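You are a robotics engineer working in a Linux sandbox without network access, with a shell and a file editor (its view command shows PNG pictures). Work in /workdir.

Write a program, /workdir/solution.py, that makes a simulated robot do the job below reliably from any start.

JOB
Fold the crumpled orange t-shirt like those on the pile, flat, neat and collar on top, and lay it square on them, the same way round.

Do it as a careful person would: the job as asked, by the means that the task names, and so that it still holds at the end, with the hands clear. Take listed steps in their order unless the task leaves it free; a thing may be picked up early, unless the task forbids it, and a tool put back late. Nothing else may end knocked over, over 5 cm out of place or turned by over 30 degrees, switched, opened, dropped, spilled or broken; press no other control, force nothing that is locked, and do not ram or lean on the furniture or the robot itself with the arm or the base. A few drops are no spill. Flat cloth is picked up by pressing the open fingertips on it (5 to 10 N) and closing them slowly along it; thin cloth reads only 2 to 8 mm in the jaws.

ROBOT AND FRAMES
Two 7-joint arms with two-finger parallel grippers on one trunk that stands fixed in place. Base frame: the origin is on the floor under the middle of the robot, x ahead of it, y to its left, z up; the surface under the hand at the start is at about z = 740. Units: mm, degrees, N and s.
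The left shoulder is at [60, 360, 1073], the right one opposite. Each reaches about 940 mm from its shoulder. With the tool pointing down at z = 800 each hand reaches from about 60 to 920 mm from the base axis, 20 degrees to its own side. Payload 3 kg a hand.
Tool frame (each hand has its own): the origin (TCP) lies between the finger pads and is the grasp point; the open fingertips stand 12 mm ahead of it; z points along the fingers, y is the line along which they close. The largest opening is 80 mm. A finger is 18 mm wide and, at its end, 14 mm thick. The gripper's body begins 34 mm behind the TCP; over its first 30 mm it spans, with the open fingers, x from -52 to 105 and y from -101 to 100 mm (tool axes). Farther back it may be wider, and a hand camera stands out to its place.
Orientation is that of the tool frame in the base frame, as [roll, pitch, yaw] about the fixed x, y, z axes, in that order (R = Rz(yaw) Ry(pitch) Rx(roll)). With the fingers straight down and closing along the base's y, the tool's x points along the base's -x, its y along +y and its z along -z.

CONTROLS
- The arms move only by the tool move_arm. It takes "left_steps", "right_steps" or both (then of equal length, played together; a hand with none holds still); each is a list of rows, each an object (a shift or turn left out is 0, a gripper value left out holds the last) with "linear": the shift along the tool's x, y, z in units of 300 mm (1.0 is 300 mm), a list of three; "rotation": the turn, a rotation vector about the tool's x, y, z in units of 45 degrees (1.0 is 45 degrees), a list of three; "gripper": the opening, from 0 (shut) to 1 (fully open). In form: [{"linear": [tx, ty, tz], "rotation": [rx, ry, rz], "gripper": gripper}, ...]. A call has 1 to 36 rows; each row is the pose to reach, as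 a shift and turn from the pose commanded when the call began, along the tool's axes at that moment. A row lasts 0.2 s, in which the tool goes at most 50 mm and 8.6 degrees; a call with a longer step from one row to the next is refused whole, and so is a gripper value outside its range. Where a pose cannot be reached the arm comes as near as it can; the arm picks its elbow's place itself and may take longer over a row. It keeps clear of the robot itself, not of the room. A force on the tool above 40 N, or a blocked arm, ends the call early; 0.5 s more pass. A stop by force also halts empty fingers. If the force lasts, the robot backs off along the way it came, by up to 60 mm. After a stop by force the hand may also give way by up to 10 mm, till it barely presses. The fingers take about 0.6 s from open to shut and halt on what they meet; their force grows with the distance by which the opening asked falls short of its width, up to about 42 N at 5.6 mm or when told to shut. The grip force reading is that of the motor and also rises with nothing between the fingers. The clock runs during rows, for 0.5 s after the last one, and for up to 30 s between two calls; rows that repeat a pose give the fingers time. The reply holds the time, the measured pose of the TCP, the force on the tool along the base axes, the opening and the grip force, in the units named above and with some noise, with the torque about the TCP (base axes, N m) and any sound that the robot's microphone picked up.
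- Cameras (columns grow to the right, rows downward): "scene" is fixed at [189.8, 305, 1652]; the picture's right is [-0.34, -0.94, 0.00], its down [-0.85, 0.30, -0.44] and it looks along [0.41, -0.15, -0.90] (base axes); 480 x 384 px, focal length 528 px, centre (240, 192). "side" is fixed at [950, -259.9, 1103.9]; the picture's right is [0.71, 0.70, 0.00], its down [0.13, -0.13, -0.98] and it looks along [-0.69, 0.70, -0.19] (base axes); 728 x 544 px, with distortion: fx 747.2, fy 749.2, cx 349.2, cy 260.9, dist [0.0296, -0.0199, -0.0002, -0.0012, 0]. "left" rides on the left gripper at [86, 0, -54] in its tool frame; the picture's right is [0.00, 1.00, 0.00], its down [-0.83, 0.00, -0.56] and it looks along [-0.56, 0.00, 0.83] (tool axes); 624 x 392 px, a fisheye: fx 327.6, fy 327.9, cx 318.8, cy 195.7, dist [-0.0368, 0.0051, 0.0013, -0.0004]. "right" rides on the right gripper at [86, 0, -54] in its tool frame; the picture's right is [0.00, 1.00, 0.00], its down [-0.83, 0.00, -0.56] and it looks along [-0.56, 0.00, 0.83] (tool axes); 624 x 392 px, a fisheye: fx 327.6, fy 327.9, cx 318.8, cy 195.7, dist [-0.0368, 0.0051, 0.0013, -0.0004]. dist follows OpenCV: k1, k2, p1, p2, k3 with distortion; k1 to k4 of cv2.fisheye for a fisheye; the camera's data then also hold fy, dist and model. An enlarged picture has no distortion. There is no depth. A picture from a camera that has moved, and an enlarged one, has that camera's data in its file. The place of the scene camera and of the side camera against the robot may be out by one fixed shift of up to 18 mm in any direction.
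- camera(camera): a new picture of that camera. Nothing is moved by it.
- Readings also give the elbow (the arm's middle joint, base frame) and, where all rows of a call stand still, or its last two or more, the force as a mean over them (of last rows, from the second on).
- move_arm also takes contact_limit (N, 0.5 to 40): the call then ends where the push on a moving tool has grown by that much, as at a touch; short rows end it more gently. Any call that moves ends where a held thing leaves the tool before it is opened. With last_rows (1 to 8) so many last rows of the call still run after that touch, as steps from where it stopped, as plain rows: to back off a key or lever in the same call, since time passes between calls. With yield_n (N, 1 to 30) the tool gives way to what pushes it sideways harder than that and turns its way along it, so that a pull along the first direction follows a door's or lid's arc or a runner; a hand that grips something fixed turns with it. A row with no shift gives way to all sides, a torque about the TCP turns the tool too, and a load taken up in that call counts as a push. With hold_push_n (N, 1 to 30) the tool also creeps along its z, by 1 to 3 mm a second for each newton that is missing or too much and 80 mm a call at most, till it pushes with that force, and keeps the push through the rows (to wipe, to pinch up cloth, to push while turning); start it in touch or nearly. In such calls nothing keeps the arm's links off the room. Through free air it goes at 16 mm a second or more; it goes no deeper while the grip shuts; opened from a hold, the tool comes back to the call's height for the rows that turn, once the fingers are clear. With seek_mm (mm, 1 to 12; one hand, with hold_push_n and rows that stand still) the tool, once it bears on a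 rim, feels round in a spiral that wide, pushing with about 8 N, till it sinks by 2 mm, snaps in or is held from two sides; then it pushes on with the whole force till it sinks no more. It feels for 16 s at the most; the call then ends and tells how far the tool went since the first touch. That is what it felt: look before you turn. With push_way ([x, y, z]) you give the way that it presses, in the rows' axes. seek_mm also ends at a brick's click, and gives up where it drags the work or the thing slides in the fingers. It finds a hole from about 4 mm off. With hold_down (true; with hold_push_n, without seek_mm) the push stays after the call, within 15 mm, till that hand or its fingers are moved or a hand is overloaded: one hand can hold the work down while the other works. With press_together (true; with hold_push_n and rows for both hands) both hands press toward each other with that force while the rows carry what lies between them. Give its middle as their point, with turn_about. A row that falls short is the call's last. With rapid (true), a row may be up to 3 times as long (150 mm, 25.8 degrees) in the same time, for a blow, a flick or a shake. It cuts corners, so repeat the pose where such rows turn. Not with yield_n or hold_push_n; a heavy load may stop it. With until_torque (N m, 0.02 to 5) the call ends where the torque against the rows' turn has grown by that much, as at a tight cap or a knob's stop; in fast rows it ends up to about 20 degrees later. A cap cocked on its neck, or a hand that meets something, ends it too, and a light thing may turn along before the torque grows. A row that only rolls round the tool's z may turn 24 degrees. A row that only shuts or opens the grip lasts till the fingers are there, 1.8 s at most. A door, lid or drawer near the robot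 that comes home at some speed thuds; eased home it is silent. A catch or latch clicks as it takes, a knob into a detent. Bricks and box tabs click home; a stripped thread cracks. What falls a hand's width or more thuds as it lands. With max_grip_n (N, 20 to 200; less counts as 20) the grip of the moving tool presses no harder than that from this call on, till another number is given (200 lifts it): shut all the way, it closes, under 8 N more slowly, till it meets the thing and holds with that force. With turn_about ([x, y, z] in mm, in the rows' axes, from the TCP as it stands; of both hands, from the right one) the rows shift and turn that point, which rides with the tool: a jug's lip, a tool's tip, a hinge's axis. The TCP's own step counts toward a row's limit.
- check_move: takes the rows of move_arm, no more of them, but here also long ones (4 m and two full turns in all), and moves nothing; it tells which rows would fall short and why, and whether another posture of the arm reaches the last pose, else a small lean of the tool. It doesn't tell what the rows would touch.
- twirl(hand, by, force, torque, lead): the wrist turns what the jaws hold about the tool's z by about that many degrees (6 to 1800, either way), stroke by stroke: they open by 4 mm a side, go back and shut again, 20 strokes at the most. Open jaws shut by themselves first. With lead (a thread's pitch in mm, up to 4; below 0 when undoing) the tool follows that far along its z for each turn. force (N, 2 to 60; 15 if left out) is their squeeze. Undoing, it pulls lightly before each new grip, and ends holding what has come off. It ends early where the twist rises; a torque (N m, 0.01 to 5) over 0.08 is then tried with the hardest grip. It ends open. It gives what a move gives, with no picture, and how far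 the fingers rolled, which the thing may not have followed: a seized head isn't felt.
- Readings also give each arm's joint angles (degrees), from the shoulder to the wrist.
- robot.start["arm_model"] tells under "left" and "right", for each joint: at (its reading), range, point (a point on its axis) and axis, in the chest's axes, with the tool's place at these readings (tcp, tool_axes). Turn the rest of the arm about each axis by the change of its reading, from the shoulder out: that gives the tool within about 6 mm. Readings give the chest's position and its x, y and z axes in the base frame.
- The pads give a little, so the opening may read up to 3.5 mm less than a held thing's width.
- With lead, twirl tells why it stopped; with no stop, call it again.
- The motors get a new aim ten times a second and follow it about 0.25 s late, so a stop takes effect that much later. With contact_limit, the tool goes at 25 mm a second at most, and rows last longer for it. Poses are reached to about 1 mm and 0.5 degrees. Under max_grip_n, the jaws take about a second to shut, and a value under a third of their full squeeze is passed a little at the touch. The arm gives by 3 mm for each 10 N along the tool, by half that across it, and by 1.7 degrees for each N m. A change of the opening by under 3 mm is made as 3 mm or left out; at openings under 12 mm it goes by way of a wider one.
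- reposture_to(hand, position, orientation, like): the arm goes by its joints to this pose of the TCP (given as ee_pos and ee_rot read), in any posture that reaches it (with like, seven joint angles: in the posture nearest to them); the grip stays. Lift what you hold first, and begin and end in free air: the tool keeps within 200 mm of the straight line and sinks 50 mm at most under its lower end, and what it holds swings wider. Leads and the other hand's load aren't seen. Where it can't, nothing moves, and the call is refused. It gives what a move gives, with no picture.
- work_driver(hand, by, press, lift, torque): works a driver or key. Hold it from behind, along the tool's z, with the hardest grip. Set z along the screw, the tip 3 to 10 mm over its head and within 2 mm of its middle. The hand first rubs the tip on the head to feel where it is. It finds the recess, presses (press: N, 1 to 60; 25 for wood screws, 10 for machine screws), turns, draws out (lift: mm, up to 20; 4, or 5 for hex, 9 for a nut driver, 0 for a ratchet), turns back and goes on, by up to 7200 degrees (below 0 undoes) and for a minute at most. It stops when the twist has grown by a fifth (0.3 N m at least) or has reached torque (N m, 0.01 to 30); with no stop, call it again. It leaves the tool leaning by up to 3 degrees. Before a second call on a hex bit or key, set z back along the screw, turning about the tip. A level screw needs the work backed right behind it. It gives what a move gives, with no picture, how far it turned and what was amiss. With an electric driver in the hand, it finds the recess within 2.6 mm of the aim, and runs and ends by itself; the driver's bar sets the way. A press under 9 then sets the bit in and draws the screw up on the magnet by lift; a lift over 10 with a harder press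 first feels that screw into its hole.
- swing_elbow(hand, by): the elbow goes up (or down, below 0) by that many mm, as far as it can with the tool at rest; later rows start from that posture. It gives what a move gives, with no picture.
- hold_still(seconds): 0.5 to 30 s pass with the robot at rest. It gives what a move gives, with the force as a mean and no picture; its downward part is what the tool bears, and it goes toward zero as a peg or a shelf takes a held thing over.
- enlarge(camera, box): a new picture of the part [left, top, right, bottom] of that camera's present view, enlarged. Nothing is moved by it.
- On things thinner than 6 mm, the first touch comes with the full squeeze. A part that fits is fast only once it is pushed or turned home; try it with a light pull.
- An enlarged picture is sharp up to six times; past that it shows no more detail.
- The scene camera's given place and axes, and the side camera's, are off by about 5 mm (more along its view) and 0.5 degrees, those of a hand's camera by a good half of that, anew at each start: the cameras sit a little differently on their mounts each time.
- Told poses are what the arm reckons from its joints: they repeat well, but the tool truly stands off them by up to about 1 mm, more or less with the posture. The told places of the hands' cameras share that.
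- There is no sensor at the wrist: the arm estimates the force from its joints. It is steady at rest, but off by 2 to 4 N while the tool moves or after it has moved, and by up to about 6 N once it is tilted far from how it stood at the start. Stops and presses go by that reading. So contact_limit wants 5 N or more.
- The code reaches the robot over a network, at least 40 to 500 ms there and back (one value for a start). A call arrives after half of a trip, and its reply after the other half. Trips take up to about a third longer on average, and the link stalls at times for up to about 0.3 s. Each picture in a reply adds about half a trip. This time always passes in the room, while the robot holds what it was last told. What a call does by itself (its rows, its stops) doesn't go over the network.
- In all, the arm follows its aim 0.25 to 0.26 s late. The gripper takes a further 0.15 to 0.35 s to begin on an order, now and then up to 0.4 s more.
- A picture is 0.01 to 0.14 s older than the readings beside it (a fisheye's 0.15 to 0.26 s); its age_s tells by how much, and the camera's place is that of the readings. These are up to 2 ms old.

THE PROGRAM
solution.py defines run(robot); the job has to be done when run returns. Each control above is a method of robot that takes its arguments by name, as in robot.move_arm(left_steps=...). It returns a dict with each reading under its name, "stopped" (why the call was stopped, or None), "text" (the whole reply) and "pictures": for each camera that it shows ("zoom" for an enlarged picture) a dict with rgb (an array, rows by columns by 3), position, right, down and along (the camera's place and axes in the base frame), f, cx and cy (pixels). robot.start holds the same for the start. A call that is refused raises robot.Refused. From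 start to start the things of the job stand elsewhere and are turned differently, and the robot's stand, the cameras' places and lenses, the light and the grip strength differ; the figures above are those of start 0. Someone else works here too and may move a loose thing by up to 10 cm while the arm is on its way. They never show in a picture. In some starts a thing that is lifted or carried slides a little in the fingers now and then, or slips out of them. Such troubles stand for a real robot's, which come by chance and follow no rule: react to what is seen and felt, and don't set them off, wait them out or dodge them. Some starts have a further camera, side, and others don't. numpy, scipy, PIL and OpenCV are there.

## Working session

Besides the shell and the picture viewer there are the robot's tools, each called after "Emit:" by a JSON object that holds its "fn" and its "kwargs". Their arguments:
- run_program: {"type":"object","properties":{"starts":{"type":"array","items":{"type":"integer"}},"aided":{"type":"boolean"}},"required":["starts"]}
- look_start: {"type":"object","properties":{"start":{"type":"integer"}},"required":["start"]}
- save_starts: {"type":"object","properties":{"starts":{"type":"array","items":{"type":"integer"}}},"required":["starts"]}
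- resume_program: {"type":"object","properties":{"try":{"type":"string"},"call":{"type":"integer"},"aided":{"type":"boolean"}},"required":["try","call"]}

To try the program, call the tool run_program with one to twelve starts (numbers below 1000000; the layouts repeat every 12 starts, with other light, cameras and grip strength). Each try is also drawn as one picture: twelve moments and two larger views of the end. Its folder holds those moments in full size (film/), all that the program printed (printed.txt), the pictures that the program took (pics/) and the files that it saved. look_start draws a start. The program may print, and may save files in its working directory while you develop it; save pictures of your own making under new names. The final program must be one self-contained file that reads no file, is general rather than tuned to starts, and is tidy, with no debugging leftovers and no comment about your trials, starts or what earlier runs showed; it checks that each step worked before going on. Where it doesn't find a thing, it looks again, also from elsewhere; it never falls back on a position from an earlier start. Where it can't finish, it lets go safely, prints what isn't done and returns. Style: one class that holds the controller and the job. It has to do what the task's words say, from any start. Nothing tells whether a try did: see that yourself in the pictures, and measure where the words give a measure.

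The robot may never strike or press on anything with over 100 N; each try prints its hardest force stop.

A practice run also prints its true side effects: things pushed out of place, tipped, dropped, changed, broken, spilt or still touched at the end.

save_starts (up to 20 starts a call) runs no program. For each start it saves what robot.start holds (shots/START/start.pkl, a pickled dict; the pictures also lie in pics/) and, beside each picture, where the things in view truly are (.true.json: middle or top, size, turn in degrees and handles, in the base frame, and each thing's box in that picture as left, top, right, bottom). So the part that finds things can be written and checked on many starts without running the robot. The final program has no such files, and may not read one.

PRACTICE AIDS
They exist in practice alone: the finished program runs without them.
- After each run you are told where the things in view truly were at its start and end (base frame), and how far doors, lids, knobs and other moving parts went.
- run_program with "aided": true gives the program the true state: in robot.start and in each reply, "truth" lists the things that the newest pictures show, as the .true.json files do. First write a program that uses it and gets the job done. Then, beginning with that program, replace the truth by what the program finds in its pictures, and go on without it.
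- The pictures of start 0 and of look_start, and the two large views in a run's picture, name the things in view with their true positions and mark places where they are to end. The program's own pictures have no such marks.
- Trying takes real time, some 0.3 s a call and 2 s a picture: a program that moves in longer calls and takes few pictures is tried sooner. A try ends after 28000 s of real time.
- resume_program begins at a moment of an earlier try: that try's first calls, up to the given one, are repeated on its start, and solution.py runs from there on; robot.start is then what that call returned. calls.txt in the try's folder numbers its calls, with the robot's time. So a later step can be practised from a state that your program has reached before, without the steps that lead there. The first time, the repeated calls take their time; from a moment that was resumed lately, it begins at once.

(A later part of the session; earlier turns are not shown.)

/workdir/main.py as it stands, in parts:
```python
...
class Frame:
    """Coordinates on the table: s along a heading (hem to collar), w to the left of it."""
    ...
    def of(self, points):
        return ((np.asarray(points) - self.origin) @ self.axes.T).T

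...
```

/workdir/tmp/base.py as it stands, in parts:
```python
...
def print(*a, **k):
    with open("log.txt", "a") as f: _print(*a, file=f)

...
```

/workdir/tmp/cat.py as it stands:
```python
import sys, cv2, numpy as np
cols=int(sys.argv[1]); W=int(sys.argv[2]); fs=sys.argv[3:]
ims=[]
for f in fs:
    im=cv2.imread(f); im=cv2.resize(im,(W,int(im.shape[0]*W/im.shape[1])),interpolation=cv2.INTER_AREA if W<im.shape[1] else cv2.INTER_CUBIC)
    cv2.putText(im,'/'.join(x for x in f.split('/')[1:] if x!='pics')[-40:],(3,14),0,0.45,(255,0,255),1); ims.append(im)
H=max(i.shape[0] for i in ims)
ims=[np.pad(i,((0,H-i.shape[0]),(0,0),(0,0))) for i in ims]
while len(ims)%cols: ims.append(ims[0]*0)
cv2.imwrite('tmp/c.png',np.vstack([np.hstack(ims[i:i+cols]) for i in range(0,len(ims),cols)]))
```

View /workdir/tmp/c.png

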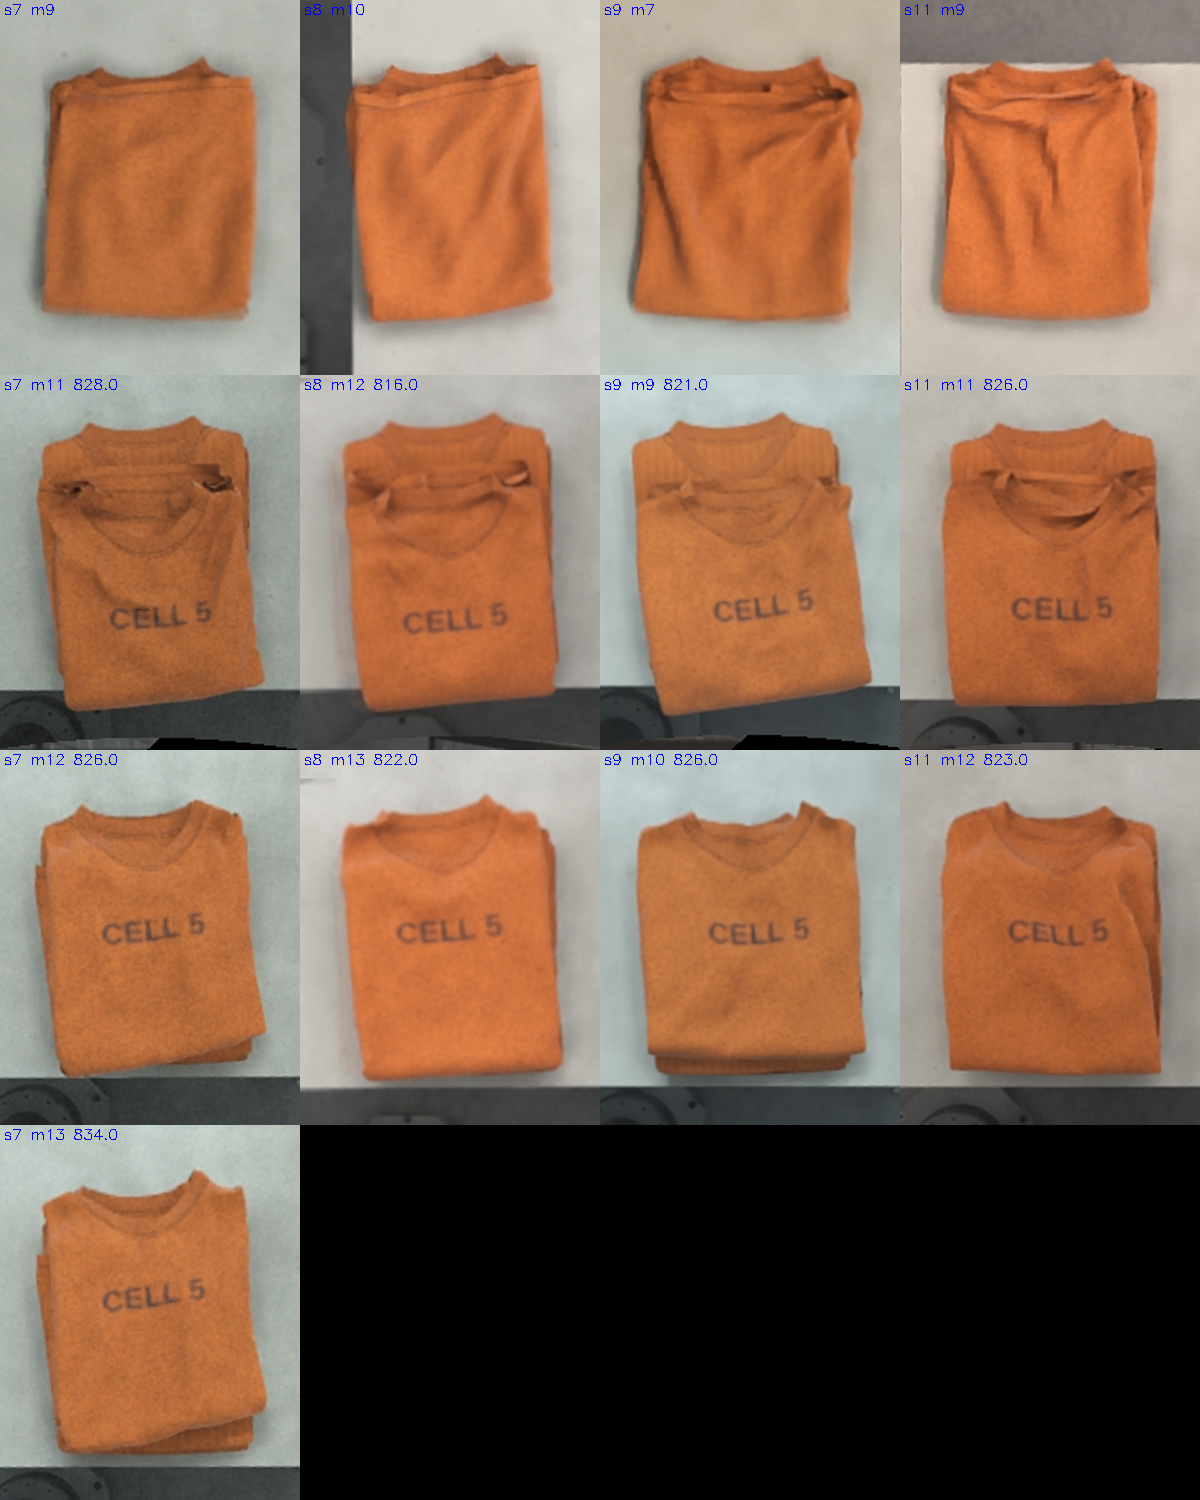

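```bash
cd /workdir && for s in 1 2 3 5 6 7 8 9 11; do echo "== $s"; grep -E "^(inspect|SETBACK|share .* [0-9]{1,3}$|recheck|aside)" runs/029_start$s/log.txt | cut -c1-260; done; ls runs/029_start2
```

```text
== 1
aside 250 408.0
share left 23.5 153
share right 0.0 154
recheck [ 4.5 -3.2] -0.4 290.0
inspect [-218.7  -10.9] -16.2 [177.  250.5 145.4 165. ] front [147. 151. 171. 162. 167. 155. 151.] back [-188. -249. -212.] left [131. 140. 137.] right [-158. -147. -136.]
inspect [-64.4 -19.7] 35.8 [194.2 190.7 137.4 163. ] front [169. 189. 185. 164. 171. 159. 153.] back [-166. -187. -170.] left [127. 130. 135.] right [-134. -139. -148.]
inspect [-5.9 29.5] 11.2 [212.3 169.1 138.6 163.2] front [185. 213. 213. 188. 187. 183. 177.] back [-160. -167. -168.] left [127. 130. 135.] right [-132. -131. -164.]
== 2
aside 155 318.0
share left 0.0 154
share right 0.0 156
recheck [ 5.  -0.3] -0.9 292.0
inspect [-86.2 -12.8] 3.2 [178.  219.8 141.1 145.7] front [147. 151. 171. 161. 170. 156. 154.] back [-220. -216. -205.] left [131. 134. 136.] right [-143. -135. -137.]
inspect [16.4 -9.5] 2.1 [196.1 190.3 139.6 148.1] front [173. 177. 195. 174. 192. 176. 174.] back [-190. -188. -177.] left [129. 134. 136.] right [-149. -141. -141.]
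== 3
aside 200 212.0
share left 0.0 155
share right 0.0 155
recheck [-0.3 -3.2] -1.5 288.0
inspect [-91.3   2.4] 2.4 [175.7 208.4 141.9 143.2] front [151. 153. 172. 164. 170. 155. 153.] back [-206. -207. -208.] left [137. 141. 136.] right [-144. -136. -137.]
inspect [ 7.3 10.7] -0.2 [189.6 175.4 152.3 139.2] front [187. 189. 190. 178. 182. 179. 167.] back [-166. -173. -174.] left [129. 151. 146.] right [-130. -132. -139.]
== 5
aside 360 362.0
share left 0.0 156
share right 0.0 155
recheck [-1.5  0.9] -0.5 286.0
inspect [-85.9 -16.4] 6.2 [177.1 215.8 137.5 139.6] front [147. 151. 169. 162. 171. 157. 153.] back [-216. -207. -198.] left [132. 136. 133.] right [-139. -137. -136.]
inspect [  5.  -10.2] 2.8 [202.3 175.1 144.1 141.2] front [177. 185. 201. 188. 187. 179. 177.] back [-170. -175. -174.] left [126. 142. 137.] right [-135. -135. -142.]
== 6
aside 355 386.0
share left 0.0 156
share right 0.0 154
recheck [-9.5 -2.2] -0.5 282.0
inspect [-100.6  -38.5] 10.6 [176.8 220.5 138.6 162. ] front [147. 151. 172. 162. 169. 157. 153.] back [-186. -219. -206.] left [127. 135. 136.] right [-163. -150. -133.]
inspect [ 10.5 -36.8] 7.7 [193.9 183.9 136.1 166. ] front [151. 161. 188. 176. 185. 175. 167.] back [-176. -181. -168.] left [123. 131. 136.] right [-165. -154. -147.]
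== 7
aside 50 283.7
share left 51.6 155
share right 0.0 155
SETBACK a shoulder stayed on the table
aside 0 257.2
share left 0.0 154
share right 0.0 155
recheck [ 6.6 -3.3] -2.0 282.0
inspect [-93.5 -12.8] 2.8 [176.2 214.4 145.6 146. ] front [147. 151. 170. 161. 166. 155. 150.] back [-210. -208. -194.] left [126. 140. 136.] right [-142. -133. -135.]
inspect [ 5.4 -7.7] 5.3 [180.  186.2 146.  151.8] front [153. 159. 176. 161. 180. 165. 159.] back [-186. -174. -172.] left [126. 138. 136.] right [-132. -137. -135.]
inspect [37.  -7.5] 6.1 [206.  174.2 146.  151. ] front [173. 181. 186. 175. 204. 181. 183.] back [-166. -172. -172.] left [128. 140. 136.] right [-134. -137. -135.]
== 8
aside 85 120.9
share left 0.0 155
share right 0.0 154
recheck [-1.4  2.7] -4.4 298.0
inspect [-98.8   5.3] 2.4 [176.3 213.9 142.  137.4] front [153. 156. 174. 164. 170. 155. 150.] back [-214. -208. -209.] left [140. 139. 137.] right [-128. -131. -136.]
inspect [20.2 10.2] 1.8 [199.4 176.6 148.4 137.5] front [175. 174. 188. 184. 184. 173. 150.] back [-172. -174. -175.] left [138. 145. 145.] right [-128. -131. -136.]
== 9
aside 50 271.2
share left 0.0 155
share right 0.0 155
recheck [ 0.  -1.5] -3.4 280.0
inspect [-85.1 -24.8] 4.9 [175.3 220.3 138.4 161.8] front [149. 152. 170. 162. 167. 153. 148.] back [-220. -212. -203.] left [128. 137. 136.] right [-158. -146. -135.]
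inspect [ 15.6 -17.5] 0.6 [188.  173.1 140.8 153. ] front [167. 170. 178. 166. 169. 177. 166.] back [-166. -172. -173.] left [128. 139. 136.] right [-145. -150. -149.]
== 11
aside 355 500.0
share left 0.0 154
share right 0.0 154
recheck [ 2.  -1.5] -1.8 288.0
inspect [-78.3  -6.1] -0.7 [177.5 206.8 150.  138.4] front [152. 155. 174. 164. 172. 157. 154.] back [-204. -207. -205.] left [148. 149. 135.] right [-133. -138. -136.]
inspect [ 5.7 -1.8] -0.7 [187.6 184.5 153.5 138.6] front [170. 175. 182. 164. 172. 157. 152.] back [-174. -183. -185.] left [148. 153. 143.] right [-133. -138. -136.]
calls.txt
end_side.png
film
film.png
full.txt
hands08.png
hands09.png
log.txt
map01.png
map02.png
map03.png
map04.png
map05.png
map06.png
map07.png
map08.png
map09.png
map10.png
pics
printed.txt
snap01_1.png
snap02_1.png
snap02_2.png
snap03_1.png
snap03_2.png
snap04_1.png
snap05_1.png
snap06_1.png
snap07_1.png
snap08_1.png
snap08_2.png
snap09_1.png
snap10_1.png
solution.py
```

```bash
cd /workdir && awk '/^STEP lay_on/{p=1} p' runs/029_start6/log.txt | cut -c1-230 | sed -n 1,80p
```

```text
STEP lay_on_pile 3 True
  #159 t=321.7 (2918) l[518,383,1288] F[-1,-1,0] o79.6 j[11,90,110,-4] r[601,-485,1293] F[0,-2,0] o80.1 j[-7,62,117,-14]
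pile [ 629. -493.] 0.0 [354. 282.]
aside 355 386.0
  #162 t=325.7 (2925) l[518,383,1288] F[-1,-1,-1] o79.6 j[11,90,110,-4] r[640,-677,904] F[2,-2,0] o80.1 j[-2,101,48,-118]
  #163 t=327.5 (2926) l[518,383,1288] F[-2,-1,-1] o79.6 j[11,90,110,-4] r[638,-674,760] F[2,0,-1] o80.1 j[-1,100,35,-118]
  #164 t=334.1 (2937) l[518,383,1288] F[-2,-2,-1] o79.6 j[11,90,110,-4] r[638,-293,758] F[2,-2,-2] o80.1 j[1,118,26,-81]
  #166 t=336.3 (2940) l[519,383,1288] F[-2,-2,0] o79.6 j[11,90,110,-4] r[638,-342,908] F[2,-3,-1] o80.1 j[2,121,42,-86]
  #167 t=337.3 (2941) l[519,383,1288] F[-3,-1,-1] o79.6 j[11,90,110,-4] r[640,-341,980] F[2,-2,-2] o80.1 j[2,118,51,-86]
  #168 t=341.5 (2943) l[518,383,1288] F[-2,0,-2] o79.6 j[10,90,110,-4] r[602,-135,1291] F[1,-1,0] o80.1 j[5,48,121,24]
pile [ 630.7 -136.8] 0.5 [353.6 276.4]
map 11 after call 170 795.0 own [[628, 374, 753], [511, 388, 754], [631, 270, 745], [527, 235, 764]] neck [575.0, 393.0, 742.0] cor [[695, 76, 760], [694, 368, 748], [426, 372, 756], [425, 68, 752]] {True: ([632.0, -140.0], -89.0)
packet [564.4  64.5] 92.0 343.0 278.2 0.8
corners [ 312. -113.] [328. 105.]
  #171 t=348.1 (2952) l[669,361,844] F[-2,0,0] o59.5 j[16,114,37,-176] r[449,369,845] F[2,-4,-1] o60.1 j[4,54,51,55]
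share left 4.8 1964
share right 9.6 1969
  #174 t=349.8 (2961) l[668,361,784] F[-2,-1,0] o59.5 j[15,113,31,-174] r[448,369,785] F[0,-1,-2] o60.1 j[3,50,48,56]
  #175 t=353.1 (2994) l[670,360,761] F[-3,-2,3] o59.5 j[14,111,30,-174] r[449,369,761] F[1,-2,2] o60.1 j[3,46,48,56]
  #176 t=354.8 (3014) l[669,361,761] F[-2,-3,3] o59.8 j[14,112,28,-174] r[448,369,761] F[3,-2,0] o60.1 j[3,46,48,56]
dip left 5.4
dip right 3.7
  #177 t=355.6 (3025) l[670,361,758] F[1,0,8] o59.8 j[16,112,29,-176] r[449,369,760] F[1,-2,2] o60.1 j[3,44,50,56]
  #178 t=358.0 (3056) l[670,349,761] F[-3,1,9] o7.0 j[16,112,28,-175] r[454,358,762] F[1,-1,4] o7.0 j[2,50,47,56]
  #179 t=358.8 (3065) l[670,349,761] F[-3,1,9] o7.0 j[16,112,28,-175] r[454,358,762] F[0,-1,4] o7.0 j[2,50,47,56]
  #180 t=361.4 (3091) l[672,297,858] F[-2,-1,-2] o6.5 j[16,92,70,-168] r[449,291,860] F[2,-1,-2] o7.0 j[7,75,52,67]
share left 0.0 156
share right 0.0 154
  #185 t=368.0 (3153) l[561,228,1095] F[-3,-2,0] o6.5 j[17,121,65,-76] r[560,9,1097] F[2,-2,-1] o6.8 j[6,99,69,-53]
  #186 t=371.0 (3176) l[512,-27,1108] F[-2,0,1] o6.5 j[30,104,70,-46] r[510,-246,1112] F[2,-2,-1] o6.8 j[-5,130,66,-75]
  #187 t=372.9 (3189) l[512,-27,1108] F[-2,-1,2] o6.5 j[30,104,70,-46] r[511,-246,1111] F[2,-1,-1] o6.8 j[31,130,67,-84]
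recheck [-9.5 -2.2] -0.5 282.0
  #191 t=375.6 (3216) l[415,-28,1105] F[-3,-2,0] o6.5 j[32,104,89,-48] r[415,-248,1106] F[2,-2,-2] o6.8 j[28,128,93,-85]
  #192 t=379.9 (3259) l[677,-24,808] F[-5,0,1] o6.5 j[17,79,51,-49] r[679,-245,813] F[1,-1,0] o7.0 j[22,108,38,-45]
  #194 t=381.3 (3276) l[678,-23,807] F[-3,0,0] o39.5 j[17,79,51,-49] r[679,-245,811] F[3,-1,-1] o39.8 j[21,108,38,-45]
  #195 t=383.1 (3288) l[740,-23,886] F[-2,-1,-1] o39.5 j[17,55,68,-54] r[742,-245,892] F[2,-2,-2] o39.8 j[23,92,53,-50]
  #196 t=384.1 (3288) l[741,-24,974] F[-2,0,-1] o39.5 j[17,50,78,-55] r[742,-245,980] F[3,-2,-2] o39.8 j[25,90,62,-52]
swing
  #197 t=385.4 (3289) l[741,-24,975] F[-3,0,1] o39.5 j[17,49,78,-55] r[742,-244,980] F[1,-2,-2] o39.8 j[9,90,60,-57] !! ['right hand SHORT: row 1']
  #198 t=388.9 (3292) l[520,377,1292] F[-1,0,1] o79.6 j[2,89,111,-2] r[600,-137,1292] F[2,-2,0] o79.8 j[7,51,120,24]
map 12 after call 200 818.0 own [[707, -67, 789], [713, -184, 796], [534, -122, 790], [536, -174, 784]] neck [706.0, -125.0, 792.0] cor [[740, -251, 796], [711, -3, 788], [404, -33, 777], [425, -305, 754]] {True: ([632.0, -140.0],
inspect [-100.6  -38.5] 10.6 [176.8 220.5 138.6 162. ] front [147. 151. 172. 162. 169. 157. 153.] back [-186. -219. -206.] left [127. 135. 136.] right [-163. -150. -133.]
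  #201 t=393.7 (3298) l[667,-24,883] F[-1,0,0] o39.5 j[17,84,56,-50] r[686,-244,887] F[1,-4,-2] o39.8 j[10,107,45,-75]
share left 10.7 1962
share right 10.4 1963
  #204 t=396.0 (3307) l[666,-25,823] F[0,-2,1] o39.5 j[16,83,50,-49] r[686,-244,828] F[2,-3,-2] o39.8 j[8,107,38,-75]
  #205 t=399.3 (3333) l[666,-25,802] F[-1,-1,2] o39.5 j[16,82,49,-49] r[687,-244,802] F[0,-2,2] o39.8 j[8,106,36,-75]
  #206 t=400.9 (3349) l[666,-25,802] F[0,-1,1] o39.5 j[16,82,49,-48] r[687,-244,801] F[1,-2,2] o40.0 j[8,106,36,-75]
  #207 t=401.7 (3355) l[666,-25,802] F[-1,0,2] o39.5 j[16,82,49,-48] r[687,-244,800] F[1,-2,4] o40.0 j[8,106,36,-75]
  #208 t=404.6 (3386) l[682,-25,800] F[-4,1,2] o3.1 j[15,78,51,-50] r[702,-243,800] F[-2,-3,5] o6.2 j[8,102,38,-75]
  #209 t=405.4 (3394) l[682,-25,800] F[-4,1,2] o3.1 j[15,78,51,-50] r[702,-243,800] F[-2,-3,5] o6.2 j[8,102,38,-75]
  #210 t=408.2 (3417) l[778,-22,804] F[0,1,0] o3.1 j[14,47,57,-56] r[779,-246,802] F[2,-4,-1] o6.0 j[8,80,48,-77]
  #214 t=410.1 (3435) l[778,-22,803] F[0,1,0] o40.0 j[14,47,57,-56] r[779,-246,802] F[2,-4,-2] o40.0 j[8,80,48,-77]
  #215 t=411.9 (3444) l[804,-21,883] F[0,-1,2] o40.0 j[15,47,58,-58] r[805,-246,882] F[2,-2,-1] o40.0 j[9,72,59,-78]
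  #216 t=413.1 (3445) l[803,-21,978] F[0,-1,2] o40.0 j[16,48,62,-58] r[805,-247,978] F[3,-3,-2] o40.0 j[9,68,69,-79]
  #217 t=416.6 (3447) l[516,380,1292] F[-2,0,0] o80.1 j[2,90,110,-2] r[598,-138,1290] F[3,-2,-1] o80.1 j[3,55,117,23]
map 13 after call 219 823.0 own [[716, -67, 789], [724, -183, 795], [629, -118, 794], [615, -166, 784]] neck [802.0, -131.0, 781.0] cor [[792, -267, 786], [769, -9, 791], [441, -32, 793], [470, -302, 804]] {True: ([637.0, -140.0],
inspect [ 10.5 -36.8] 7.7 [193.9 183.9 136.1 166. ] front [151. 161. 188. 176. 185. 175. 167.] back [-176. -181. -168.] left [123. 131. 136.] right [-165. -154. -147.]
  #220 t=420.6 (3452) l[515,379,1292] F[-1,0,0] o80.1 j[2,90,110,-2] r[638,46,901] F[2,-3,-2] o80.1 j[11,60,89,-39]
  #221 t=422.4 (3453) l[516,379,1292] F[-1,0,0] o80.1 j[2,90,110,-2] r[639,42,757] F[2,-3,-2] o80.1 j[9,57,79,-36]
  #222 t=429.0 (3502) l[516,379,1292] F[-2,1,0] o80.1 j[2,90,110,-2] r[642,-339,756] F[3,0,-2] o80.1 j[-2,111,42,-44]
  #224 t=431.2 (3505) l[516,379,1292] F[-1,-1,-1] o80.1 j[2,90,110,-2] r[641,-291,906] F[1,-2,-2] o80.1 j[3,113,57,-52]
  #225 t=432.2 (3505) l[516,379,1292] F[0,-1,-1] o80.1 j[2,90,110,-2] r[641,-291,978] F[2,-4,-3] o80.1 j[4,112,64,-56]
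  #226 t=435.7 (3507) l[516,379,1292] F[-3,0,0] o80.1 j[2,90,110,-2] r[600,-495,1289] F[3,-1,-2] o80.1 j[-10,64,116,-15]
pile [ 637.1 -499. ] 2.9 [381.8 294.1]
  #229 t=440.0 (3511) l[516,379,1292] F[-1,-3,1] o80.1 j[2,90,110,-2] r[619,-170,1061] F[2,-3,-2] o80.1 j[-38,100,77,118]
  #230 t=440.9 (3512) l[516,380,1292] F[-1,-2,0] o80.1 j[2,90,110,-2] r[620,-168,1063] F[1,-1,-1] o80.1 j[-36,100,78,118]
  #231 t=442.5 (3513) l[516,379,1292] F[-2,-1,1] o80.1 j[2,90,110,-2] r[621,-172,862] F[2,-3,-1] o80.1 j[-44,108,54,116]
  #233 t=444.2 (3515) l[516,379,1292] F[-1,-1,0] o80.1 j[2,90,110,-2] r[620,-171,1061] F[1,-3,-1] o80.1 j[-65,101,75,108]
```

```bash
cd /workdir && cat tmp/poses.py; ls runs/029_start6 runs/029_start9 | grep -E "hands|snap" | tr '\n' ' '
```

```text
import sys,re,numpy as np
sys.path.insert(0,'.')
from main import *
# poses.py RUN start first last
run_,st,a,b=sys.argv[1],sys.argv[2],int(sys.argv[3]),int(sys.argv[4])
t=open(f'runs/{run_}_start{st}/full.txt').read().split('--- #')[1:]
f=ShirtFolder.__new__(ShirtFolder)
for blk in t:
    n=int(blk.split()[0])
    if not a<=n<=b: continue
    f.state={k:eval(v) for k,v in re.findall(r'^(\w+(?: angles)?): (\[.*\]|[-\d.]+)$',blk,re.M)}
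    print(n,f.state['time'],*[f"{h[0]}{np.round(f.measured(h,-90 if h=='left' else 90)).astype(int).tolist()} o{f.state[h+'_opening']}" for h in HANDS])
hands11.png hands12.png snap01_1.png snap02_1.png snap02_2.png snap03_1.png snap03_2.png snap04_1.png snap05_1.png snap05_2.png snap06_1.png snap06_2.png snap07_1.png snap08_1.png snap09_1.png snap10_1.png snap11_1.png snap11_2.png snap12_1.png snap13_1.png hands08.png hands09.png snap01_1.png snap02_1.png snap02_2.png snap03_1.png snap03_2.png snap04_1.png snap05_1.png snap06_1.png snap07_1.png snap08_1.png snap08_2.png snap09_1.png snap10_1.png 
```

```bash
cd /workdir && cat > tmp/endtab.py <<'E'
# endtab.py RUN starts : grips, landing and tug in the pile frame
import sys,re,numpy as np
sys.path.insert(0,'.')
from main import *
np.set_printoptions(precision=0,suppress=True,legacy="1.25")
run=sys.argv[1]
for s in sys.argv[2].split(','):
    L=open(f'runs/{run}_start{s}/log.txt').read().split('\n')
    i=max(i for i,l in enumerate(L) if l.startswith('STEP lay_on')); print('== s',s)
    pile=None; prev=None
    for l in L[i:]:
        if l.startswith('pile'): v=[float(x) for x in re.findall(r'-?[\d.]+',l)]; pile=Frame(v[:2],v[2])
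        if l.startswith(('corners','packet')): print(' ',l)
        if l.startswith('  #'):
            o=[float(x) for x in re.findall(r' o([\d.]+)',l)]
            if max(o)<20 and (prev is None or min(prev)>=18): print('   grip',o,re.findall(r'[lr]\[[^\]]*\]',l))
            if prev and max(prev)<20 and min(o)>20: print('   held',prev)
            prev=o
        if l.startswith('map') and 'own' in l:
            own=np.array(eval(re.search(r'own (\[\[.*?\]\])',l)[1])); cor=np.array(eval(re.search(r'cor (\[\[.*?\]\])',l)[1])); neck=np.array(eval(re.search(r'neck (\[.*?\])',l)[1]))
            last=(np.int32(pile.of(own[:,:2]).T).tolist(),np.int32(pile.of(cor[:,:2]).T).tolist(),np.int32(pile.of(neck[:2])).tolist(),l.split()[5])
        if l.startswith('inspect'): print('  ',l[:l.index('front')],'hem',last[0][:2],'cor',last[1],'neck',last[2],last[3])
E
python tmp/endtab.py 029 1,2,3,5,6,7,8,9,11
```

```text
== s 1
  packet [527.8  34.7] 89.1 349.0 277.7 0.4
  corners [ 324. -113.] [326. 113.]
   grip [6.6, 5.6] ['l[647,327,759]', 'r[420,330,759]']
   held [5.9, 5.2]
   inspect [-218.7  -10.9] -16.2 [177.  250.5 145.4 165. ]  hem [[74, 62], [47, -53]] cor [[93, -106], [76, 147], [-246, 55], [-178, -162]] neck [-61, -76] 841.0
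   grip [18.2, 19.9] ['l[471,-184,796]', 'r[443,-405,806]']
   grip [3.8, 2.4] ['l[471,-184,796]', 'r[443,-405,806]']
   held [3.8, 2.4]
   inspect [-64.4 -19.7] 35.8 [194.2 190.7 137.4 163. ]  hem [[167, 39], [135, -62]] cor [[197, 112], [-119, 80], [-190, -21], [129, -154]] neck [145, -68] 853.0
   grip [18.9, 17.5] ['l[580,-183,796]', 'r[645,-403,804]']
   held [2.4, 2.4]
   inspect [-5.9 29.5] 11.2 [212.3 169.1 138.6 163.2]  hem [[199, 24], [155, -63]] cor [[215, 100], [-120, 74], [-41, -93], [128, -167]] neck [169, -68] 855.0
== s 2
  packet [528.  44.] 90.0 351.0 274.0 0.0
  corners [ 331. -114.] [333. 110.]
   grip [7.0, 8.1] ['l[642,344,761]', 'r[420,345,760]']
   held [6.3, 7.8]
   inspect [-86.2 -12.8] 3.2 [178.  219.8 141.1 145.7]  hem [[89, 45], [62, -76]] cor [[86, -131], [89, 139], [-219, 123], [-206, -138]] neck [80, 2] 814.0
   grip [3.0, 4.8] ['l[573,-179,801]', 'r[583,-399,798]']
   held [3.0, 4.4]
   inspect [16.4 -9.5] 2.1 [196.1 190.3 139.6 148.1]  hem [[90, 46], [69, -75]] cor [[163, -133], [164, 141], [-183, 126], [-171, -141]] neck [175, 1] 814.0
== s 3
  packet [565.6  35.5] 89.7 339.0 269.9 3.0
  corners [ 320. -106.] [316. 111.]
   grip [7.7, 8.6] ['l[675,324,760]', 'r[456,321,760]']
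   held [7.0, 7.7]
   inspect [-91.3   2.4] 2.4 [175.7 208.4 141.9 143.2]  hem [[45, 45], [49, -59]] cor [[99, -114], [92, 131], [-210, 131], [-202, -143]] neck [70, 5] 826.0
   grip [3.4, 3.6] ['l[673,-38,799]', 'r[684,-257,799]']
   held [3.1, 3.6]
   inspect [ 7.3 10.7] -0.2 [189.6 175.4 152.3 139.2]  hem [[148, 43], [143, -57]] cor [[160, -133], [188, 126], [-137, 145], [-139, -126]] neck [164, 8] 814.0
== s 5
  packet [557.5  37.3] 91.3 342.0 274.1 2.2
  corners [ 321. -112.] [322. 109.]
   grip [7.8, 7.5] ['l[665,328,761]', 'r[442,325,760]']
   held [6.6, 6.9]
   inspect [-85.9 -16.4] 6.2 [177.1 215.8 137.5 139.6]  hem [[76, 59], [72, -42]] cor [[101, -117], [110, 113], [-211, 132], [-198, -135]] neck [84, 24] 824.0
   grip [3.3, 6.6] ['l[689,-31,800]', 'r[702,-251,797]']
   held [3.3, 5.4]
   inspect [  5.  -10.2] 2.8 [202.3 175.1 144.1 141.2]  hem [[168, 52], [158, -45]] cor [[178, -124], [189, 110], [-130, 144], [-144, -124]] neck [176, 21] 824.0
== s 6
  packet [564.4  64.5] 92.0 343.0 278.2 0.8
  corners [ 312. -113.] [328. 105.]
   grip [7.0, 7.0] ['l[670,349,761]', 'r[454,358,762]']
   held [6.5, 7.0]
   inspect [-100.6  -38.5] 10.6 [176.8 220.5 138.6 162. ]  hem [[76, 69], [81, -47]] cor [[108, -115], [81, 133], [-225, 105], [-207, -166]] neck [75, 11] 818.0
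   grip [3.1, 6.2] ['l[682,-25,800]', 'r[702,-243,800]']
   held [3.1, 6.0]
   inspect [ 10.5 -36.8] 7.7 [193.9 183.9 136.1 166. ]  hem [[85, 69], [92, -47]] cor [[160, -131], [139, 126], [-188, 106], [-162, -163]] neck [171, 4] 823.0
== s 7
  packet [513.8  86. ] 88.0 345.0 272.5 -0.8
  corners [ 322. -106.] [313. 109.]
   grip [5.7, 8.1] ['l[630,373,761]', 'r[416,373,760]']
   held [5.5, 7.9]
   inspect [-93.5 -12.8] 2.8 [176.2 214.4 145.6 146. ]  hem [[67, 75], [53, -25]] cor [[104, -98], [99, 141], [-209, 115], [-185, -150]] neck [61, 4] 828.0
   grip [3.1, 4.6] ['l[521,-231,801]', 'r[533,-451,799]']
   held [2.6, 4.2]
   inspect [ 5.4 -7.7] 5.3 [180.  186.2 146.  151.8]  hem [[93, 83], [56, -25]] cor [[157, -123], [149, 134], [-178, 119], [-136, -148]] neck [157, 5] 826.0
   grip [3.1, 3.7] ['l[606,-229,797]', 'r[613,-448,797]']
   held [2.6, 3.5]
   inspect [37.  -7.5] 6.1 [206.  174.2 146.  151. ]  hem [[94, 83], [57, -25]] cor [[177, -130], [168, 135], [-161, 118], [-123, -144]] neck [174, 8] 834.0
== s 8
  packet [562.7  50.9] 94.4 341.0 256.4 4.4
  corners [ 328. -103.] [318. 105.]
   grip [8.1, 8.1] ['l[644,354,762]', 'r[436,329,761]']
   held [6.2, 6.8]
   inspect [-98.8   5.3] 2.4 [176.3 213.9 142.  137.4]  hem [[96, 42], [71, -61]] cor [[102, -104], [106, 126], [-209, 127], [-210, -117]] neck [70, 15] 816.0
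   grip [18.2, 19.2] ['l[653,-47,801]', 'r[674,-264,800]']
   grip [4.2, 7.3] ['l[652,-47,801]', 'r[674,-264,800]']
   held [3.9, 7.0]
   inspect [20.2 10.2] 1.8 [199.4 176.6 148.4 137.5]  hem [[107, 38], [83, -51]] cor [[169, -118], [170, 130], [-167, 128], [-171, -125]] neck [181, 18] 822.0
== s 9
  packet [508.5  41.6] 87.4 351.0 282.5 0.0
  corners [ 327. -118.] [330. 114.]
   grip [6.0, 7.7] ['l[640,331,760]', 'r[409,345,760]']
   held [3.8, 7.0]
   inspect [-85.1 -24.8] 4.9 [175.3 220.3 138.4 161.8]  hem [[61, 37], [52, -64]] cor [[88, -124], [87, 119], [-224, 123], [-197, -163]] neck [68, 1] 821.0
   grip [5.0, 4.1] ['l[511,-246,802]', 'r[532,-466,801]']
   held [4.8, 3.8]
   inspect [ 15.6 -17.5] 0.6 [188.  173.1 140.8 153. ]  hem [[154, 36], [132, -63]] cor [[158, -138], [162, 134], [-136, 140], [-152, -144]] neck [160, -1] 826.0
== s 11
  packet [516.6  31.1] 88.5 345.0 276.2 3.1
  corners [ 317. -111.] [322. 114.]
   grip [6.0, 7.1] ['l[635,312,758]', 'r[411,323,761]']
   held [5.4, 7.0]
   inspect [-78.3  -6.1] -0.7 [177.5 206.8 150.  138.4]  hem [[89, 32], [63, -84]] cor [[105, -132], [112, 111], [-203, 139], [-207, -133]] neck [73, -7] 826.0
   grip [3.7, 3.1] ['l[601,-177,798]', 'r[609,-394,803]']
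   held [3.6, 2.4]
   inspect [ 5.7 -1.8] -0.7 [187.6 184.5 153.5 138.6]  hem [[91, 33], [84, -79]] cor [[135, -114], [156, 134], [-168, 141], [-182, -133]] neck [152, -2] 823.0
```

```bash
cd /workdir && python tmp/cat.py 3 520 runs/029_start6/snap11_1.png runs/029_start6/snap11_2.png runs/029_start6/snap12_1.png runs/029_start9/snap08_1.png runs/029_start9/snap08_2.png runs/029_start9/snap09_1.png runs/029_start2/snap08_1.png runs/029_start2/snap08_2.png runs/029_start2/snap09_1.png
```

```text
(no output)
```

View /workdir/tmp/c.png

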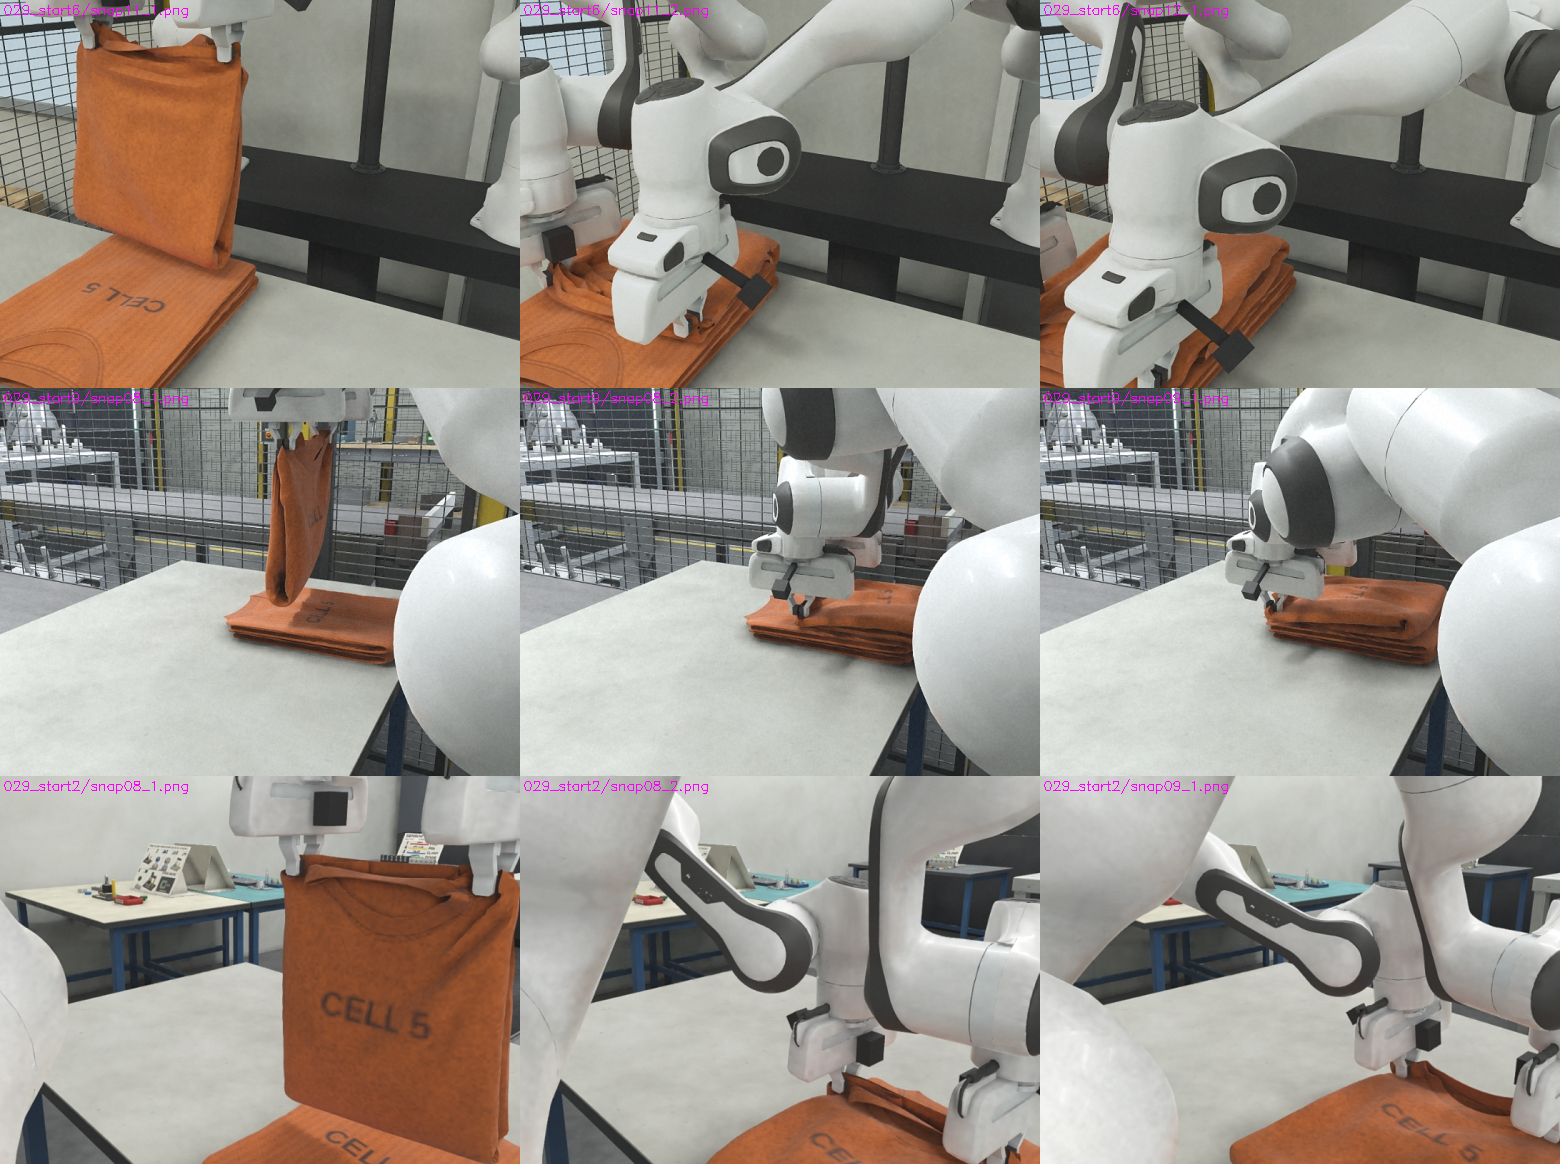

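```bash
cd /workdir && for s in 6 9 11 3; do grep -n "camera" runs/029_start$s/calls.txt | tail -22 | cut -c1-70 | tr '\n' ';' | cut -c1-900; echo; done; ls runs/029_start6/pics | tail -50 | tr '\n' ' '
```

```text
173:173 348.5 s camera;181:181 361.5 s camera;182:182 361.6 s camera;183:183 361.9 s camera;184:184 362.1 s camera;188:188 373.0 s camera;189:189 373.2 s camera;190:190 373.4 s camera;193:193 380.0 s camera;199:199 389.0 s camera;200:200 389.2 s camera;202:202 393.8 s camera;203:203 394.1 s camera;211:211 408.3 s camera;212:212 408.5 s camera;213:213 408.7 s camera;218:218 416.7 s camera;219:219 416.9 s camera;223:223 429.1 s camera;227:227 435.8 s camera;228:228 435.9 s camera;232:232 442.6 s camera;

120:120 239.3 s camera;128:128 252.5 s camera;129:129 252.8 s camera;130:130 253.1 s camera;131:131 253.4 s camera;136:136 268.5 s camera;137:137 268.8 s camera;138:138 269.0 s camera;141:141 277.7 s camera;147:147 288.4 s camera;148:148 288.6 s camera;150:150 293.3 s camera;151:151 293.7 s camera;159:159 308.7 s camera;160:160 308.9 s camera;161:161 309.2 s camera;166:166 318.7 s camera;167:167 319.0 s camera;171:171 327.2 s camera;175:175 334.5 s camera;176:176 334.8 s camera;180:180 343.3 s camera;

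189:189 364.0 s camera;190:190 364.1 s camera;192:192 368.6 s camera;193:193 368.9 s camera;201:201 385.2 s camera;202:202 385.4 s camera;203:203 385.5 s camera;208:208 393.7 s camera;209:209 393.9 s camera;213:213 402.6 s camera;217:217 409.2 s camera;218:218 409.4 s camera;222:222 418.0 s camera;226:226 424.7 s camera;227:227 424.8 s camera;231:231 433.1 s camera;235:235 439.7 s camera;236:236 439.8 s camera;240:240 448.4 s camera;244:244 455.0 s camera;245:245 455.2 s camera;249:249 462.3 s camera;

122:122 247.2 s camera;130:130 260.0 s camera;131:131 260.2 s camera;132:132 260.4 s camera;133:133 260.8 s camera;137:137 272.1 s camera;138:138 272.4 s camera;139:139 272.6 s camera;142:142 279.5 s camera;148:148 289.0 s camera;149:149 289.2 s camera;151:151 293.2 s camera;152:152 293.6 s camera;160:160 308.7 s camera;161:161 309.0 s camera;162:162 309.2 s camera;167:167 317.6 s camera;168:168 317.8 s camera;172:172 327.9 s camera;176:176 334.8 s camera;177:177 335.0 s camera;180:180 340.6 s camera;

204_left.json 204_left.png 205_right.json 205_right.png 207_left.json 207_left.png 208_right.json 208_right.png 217_left.json 217_left.png 218_right.json 218_right.png 219_left.json 219_left.png 220_right.json 220_right.png 224_side.json 224_side.png 225_left.json 225_left.png 226_right.json 226_right.png 230_side.json 230_side.png 236_left.json 236_left.png 237_right.json 237_right.png 239_left.json 239_left.png 240_right.json 240_right.png 249_side.json 249_side.png 250_left.json 250_left.png 251_right.json 251_right.png 256_left.json 256_left.png 257_right.json 257_right.png 262_side.json 262_side.png 266_left.json 266_left.png 267_right.json 267_right.png 272_right.json 272_right.png 
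```

```bash
cd /workdir && cat > tmp/picof.py <<'E'
# picof(run,start,call) -> file stem of the picture taken by that camera call
import glob,json,os
def picof(run,s,call):
    d=f'runs/{run}_start{s}'
    calls=[int(l.split()[0]) for l in open(d+'/calls.txt') if l.strip().endswith('camera')]
    pics=sorted(p for p in glob.glob(d+'/pics/*.png') if not os.path.basename(p).startswith('000'))
    return pics[len(pics)-len(calls)+calls.index(call)][:-4]
if __name__=='__main__':
    import sys
    print(*[picof(sys.argv[1],*map(int,a.split(':')))+'.png' for a in sys.argv[2:]])
E
F=$(python tmp/picof.py 029 6:189 6:190 9:137 9:138 11:208 11:209 3:138 3:139); echo $F; python tmp/cat.py 2 624 $F
```

```text
runs/029_start6/pics/225_left.png runs/029_start6/pics/226_right.png runs/029_start9/pics/169_left.png runs/029_start9/pics/170_right.png runs/029_start11/pics/248_left.png runs/029_start11/pics/249_right.png runs/029_start3/pics/170_left.png runs/029_start3/pics/171_right.png
```

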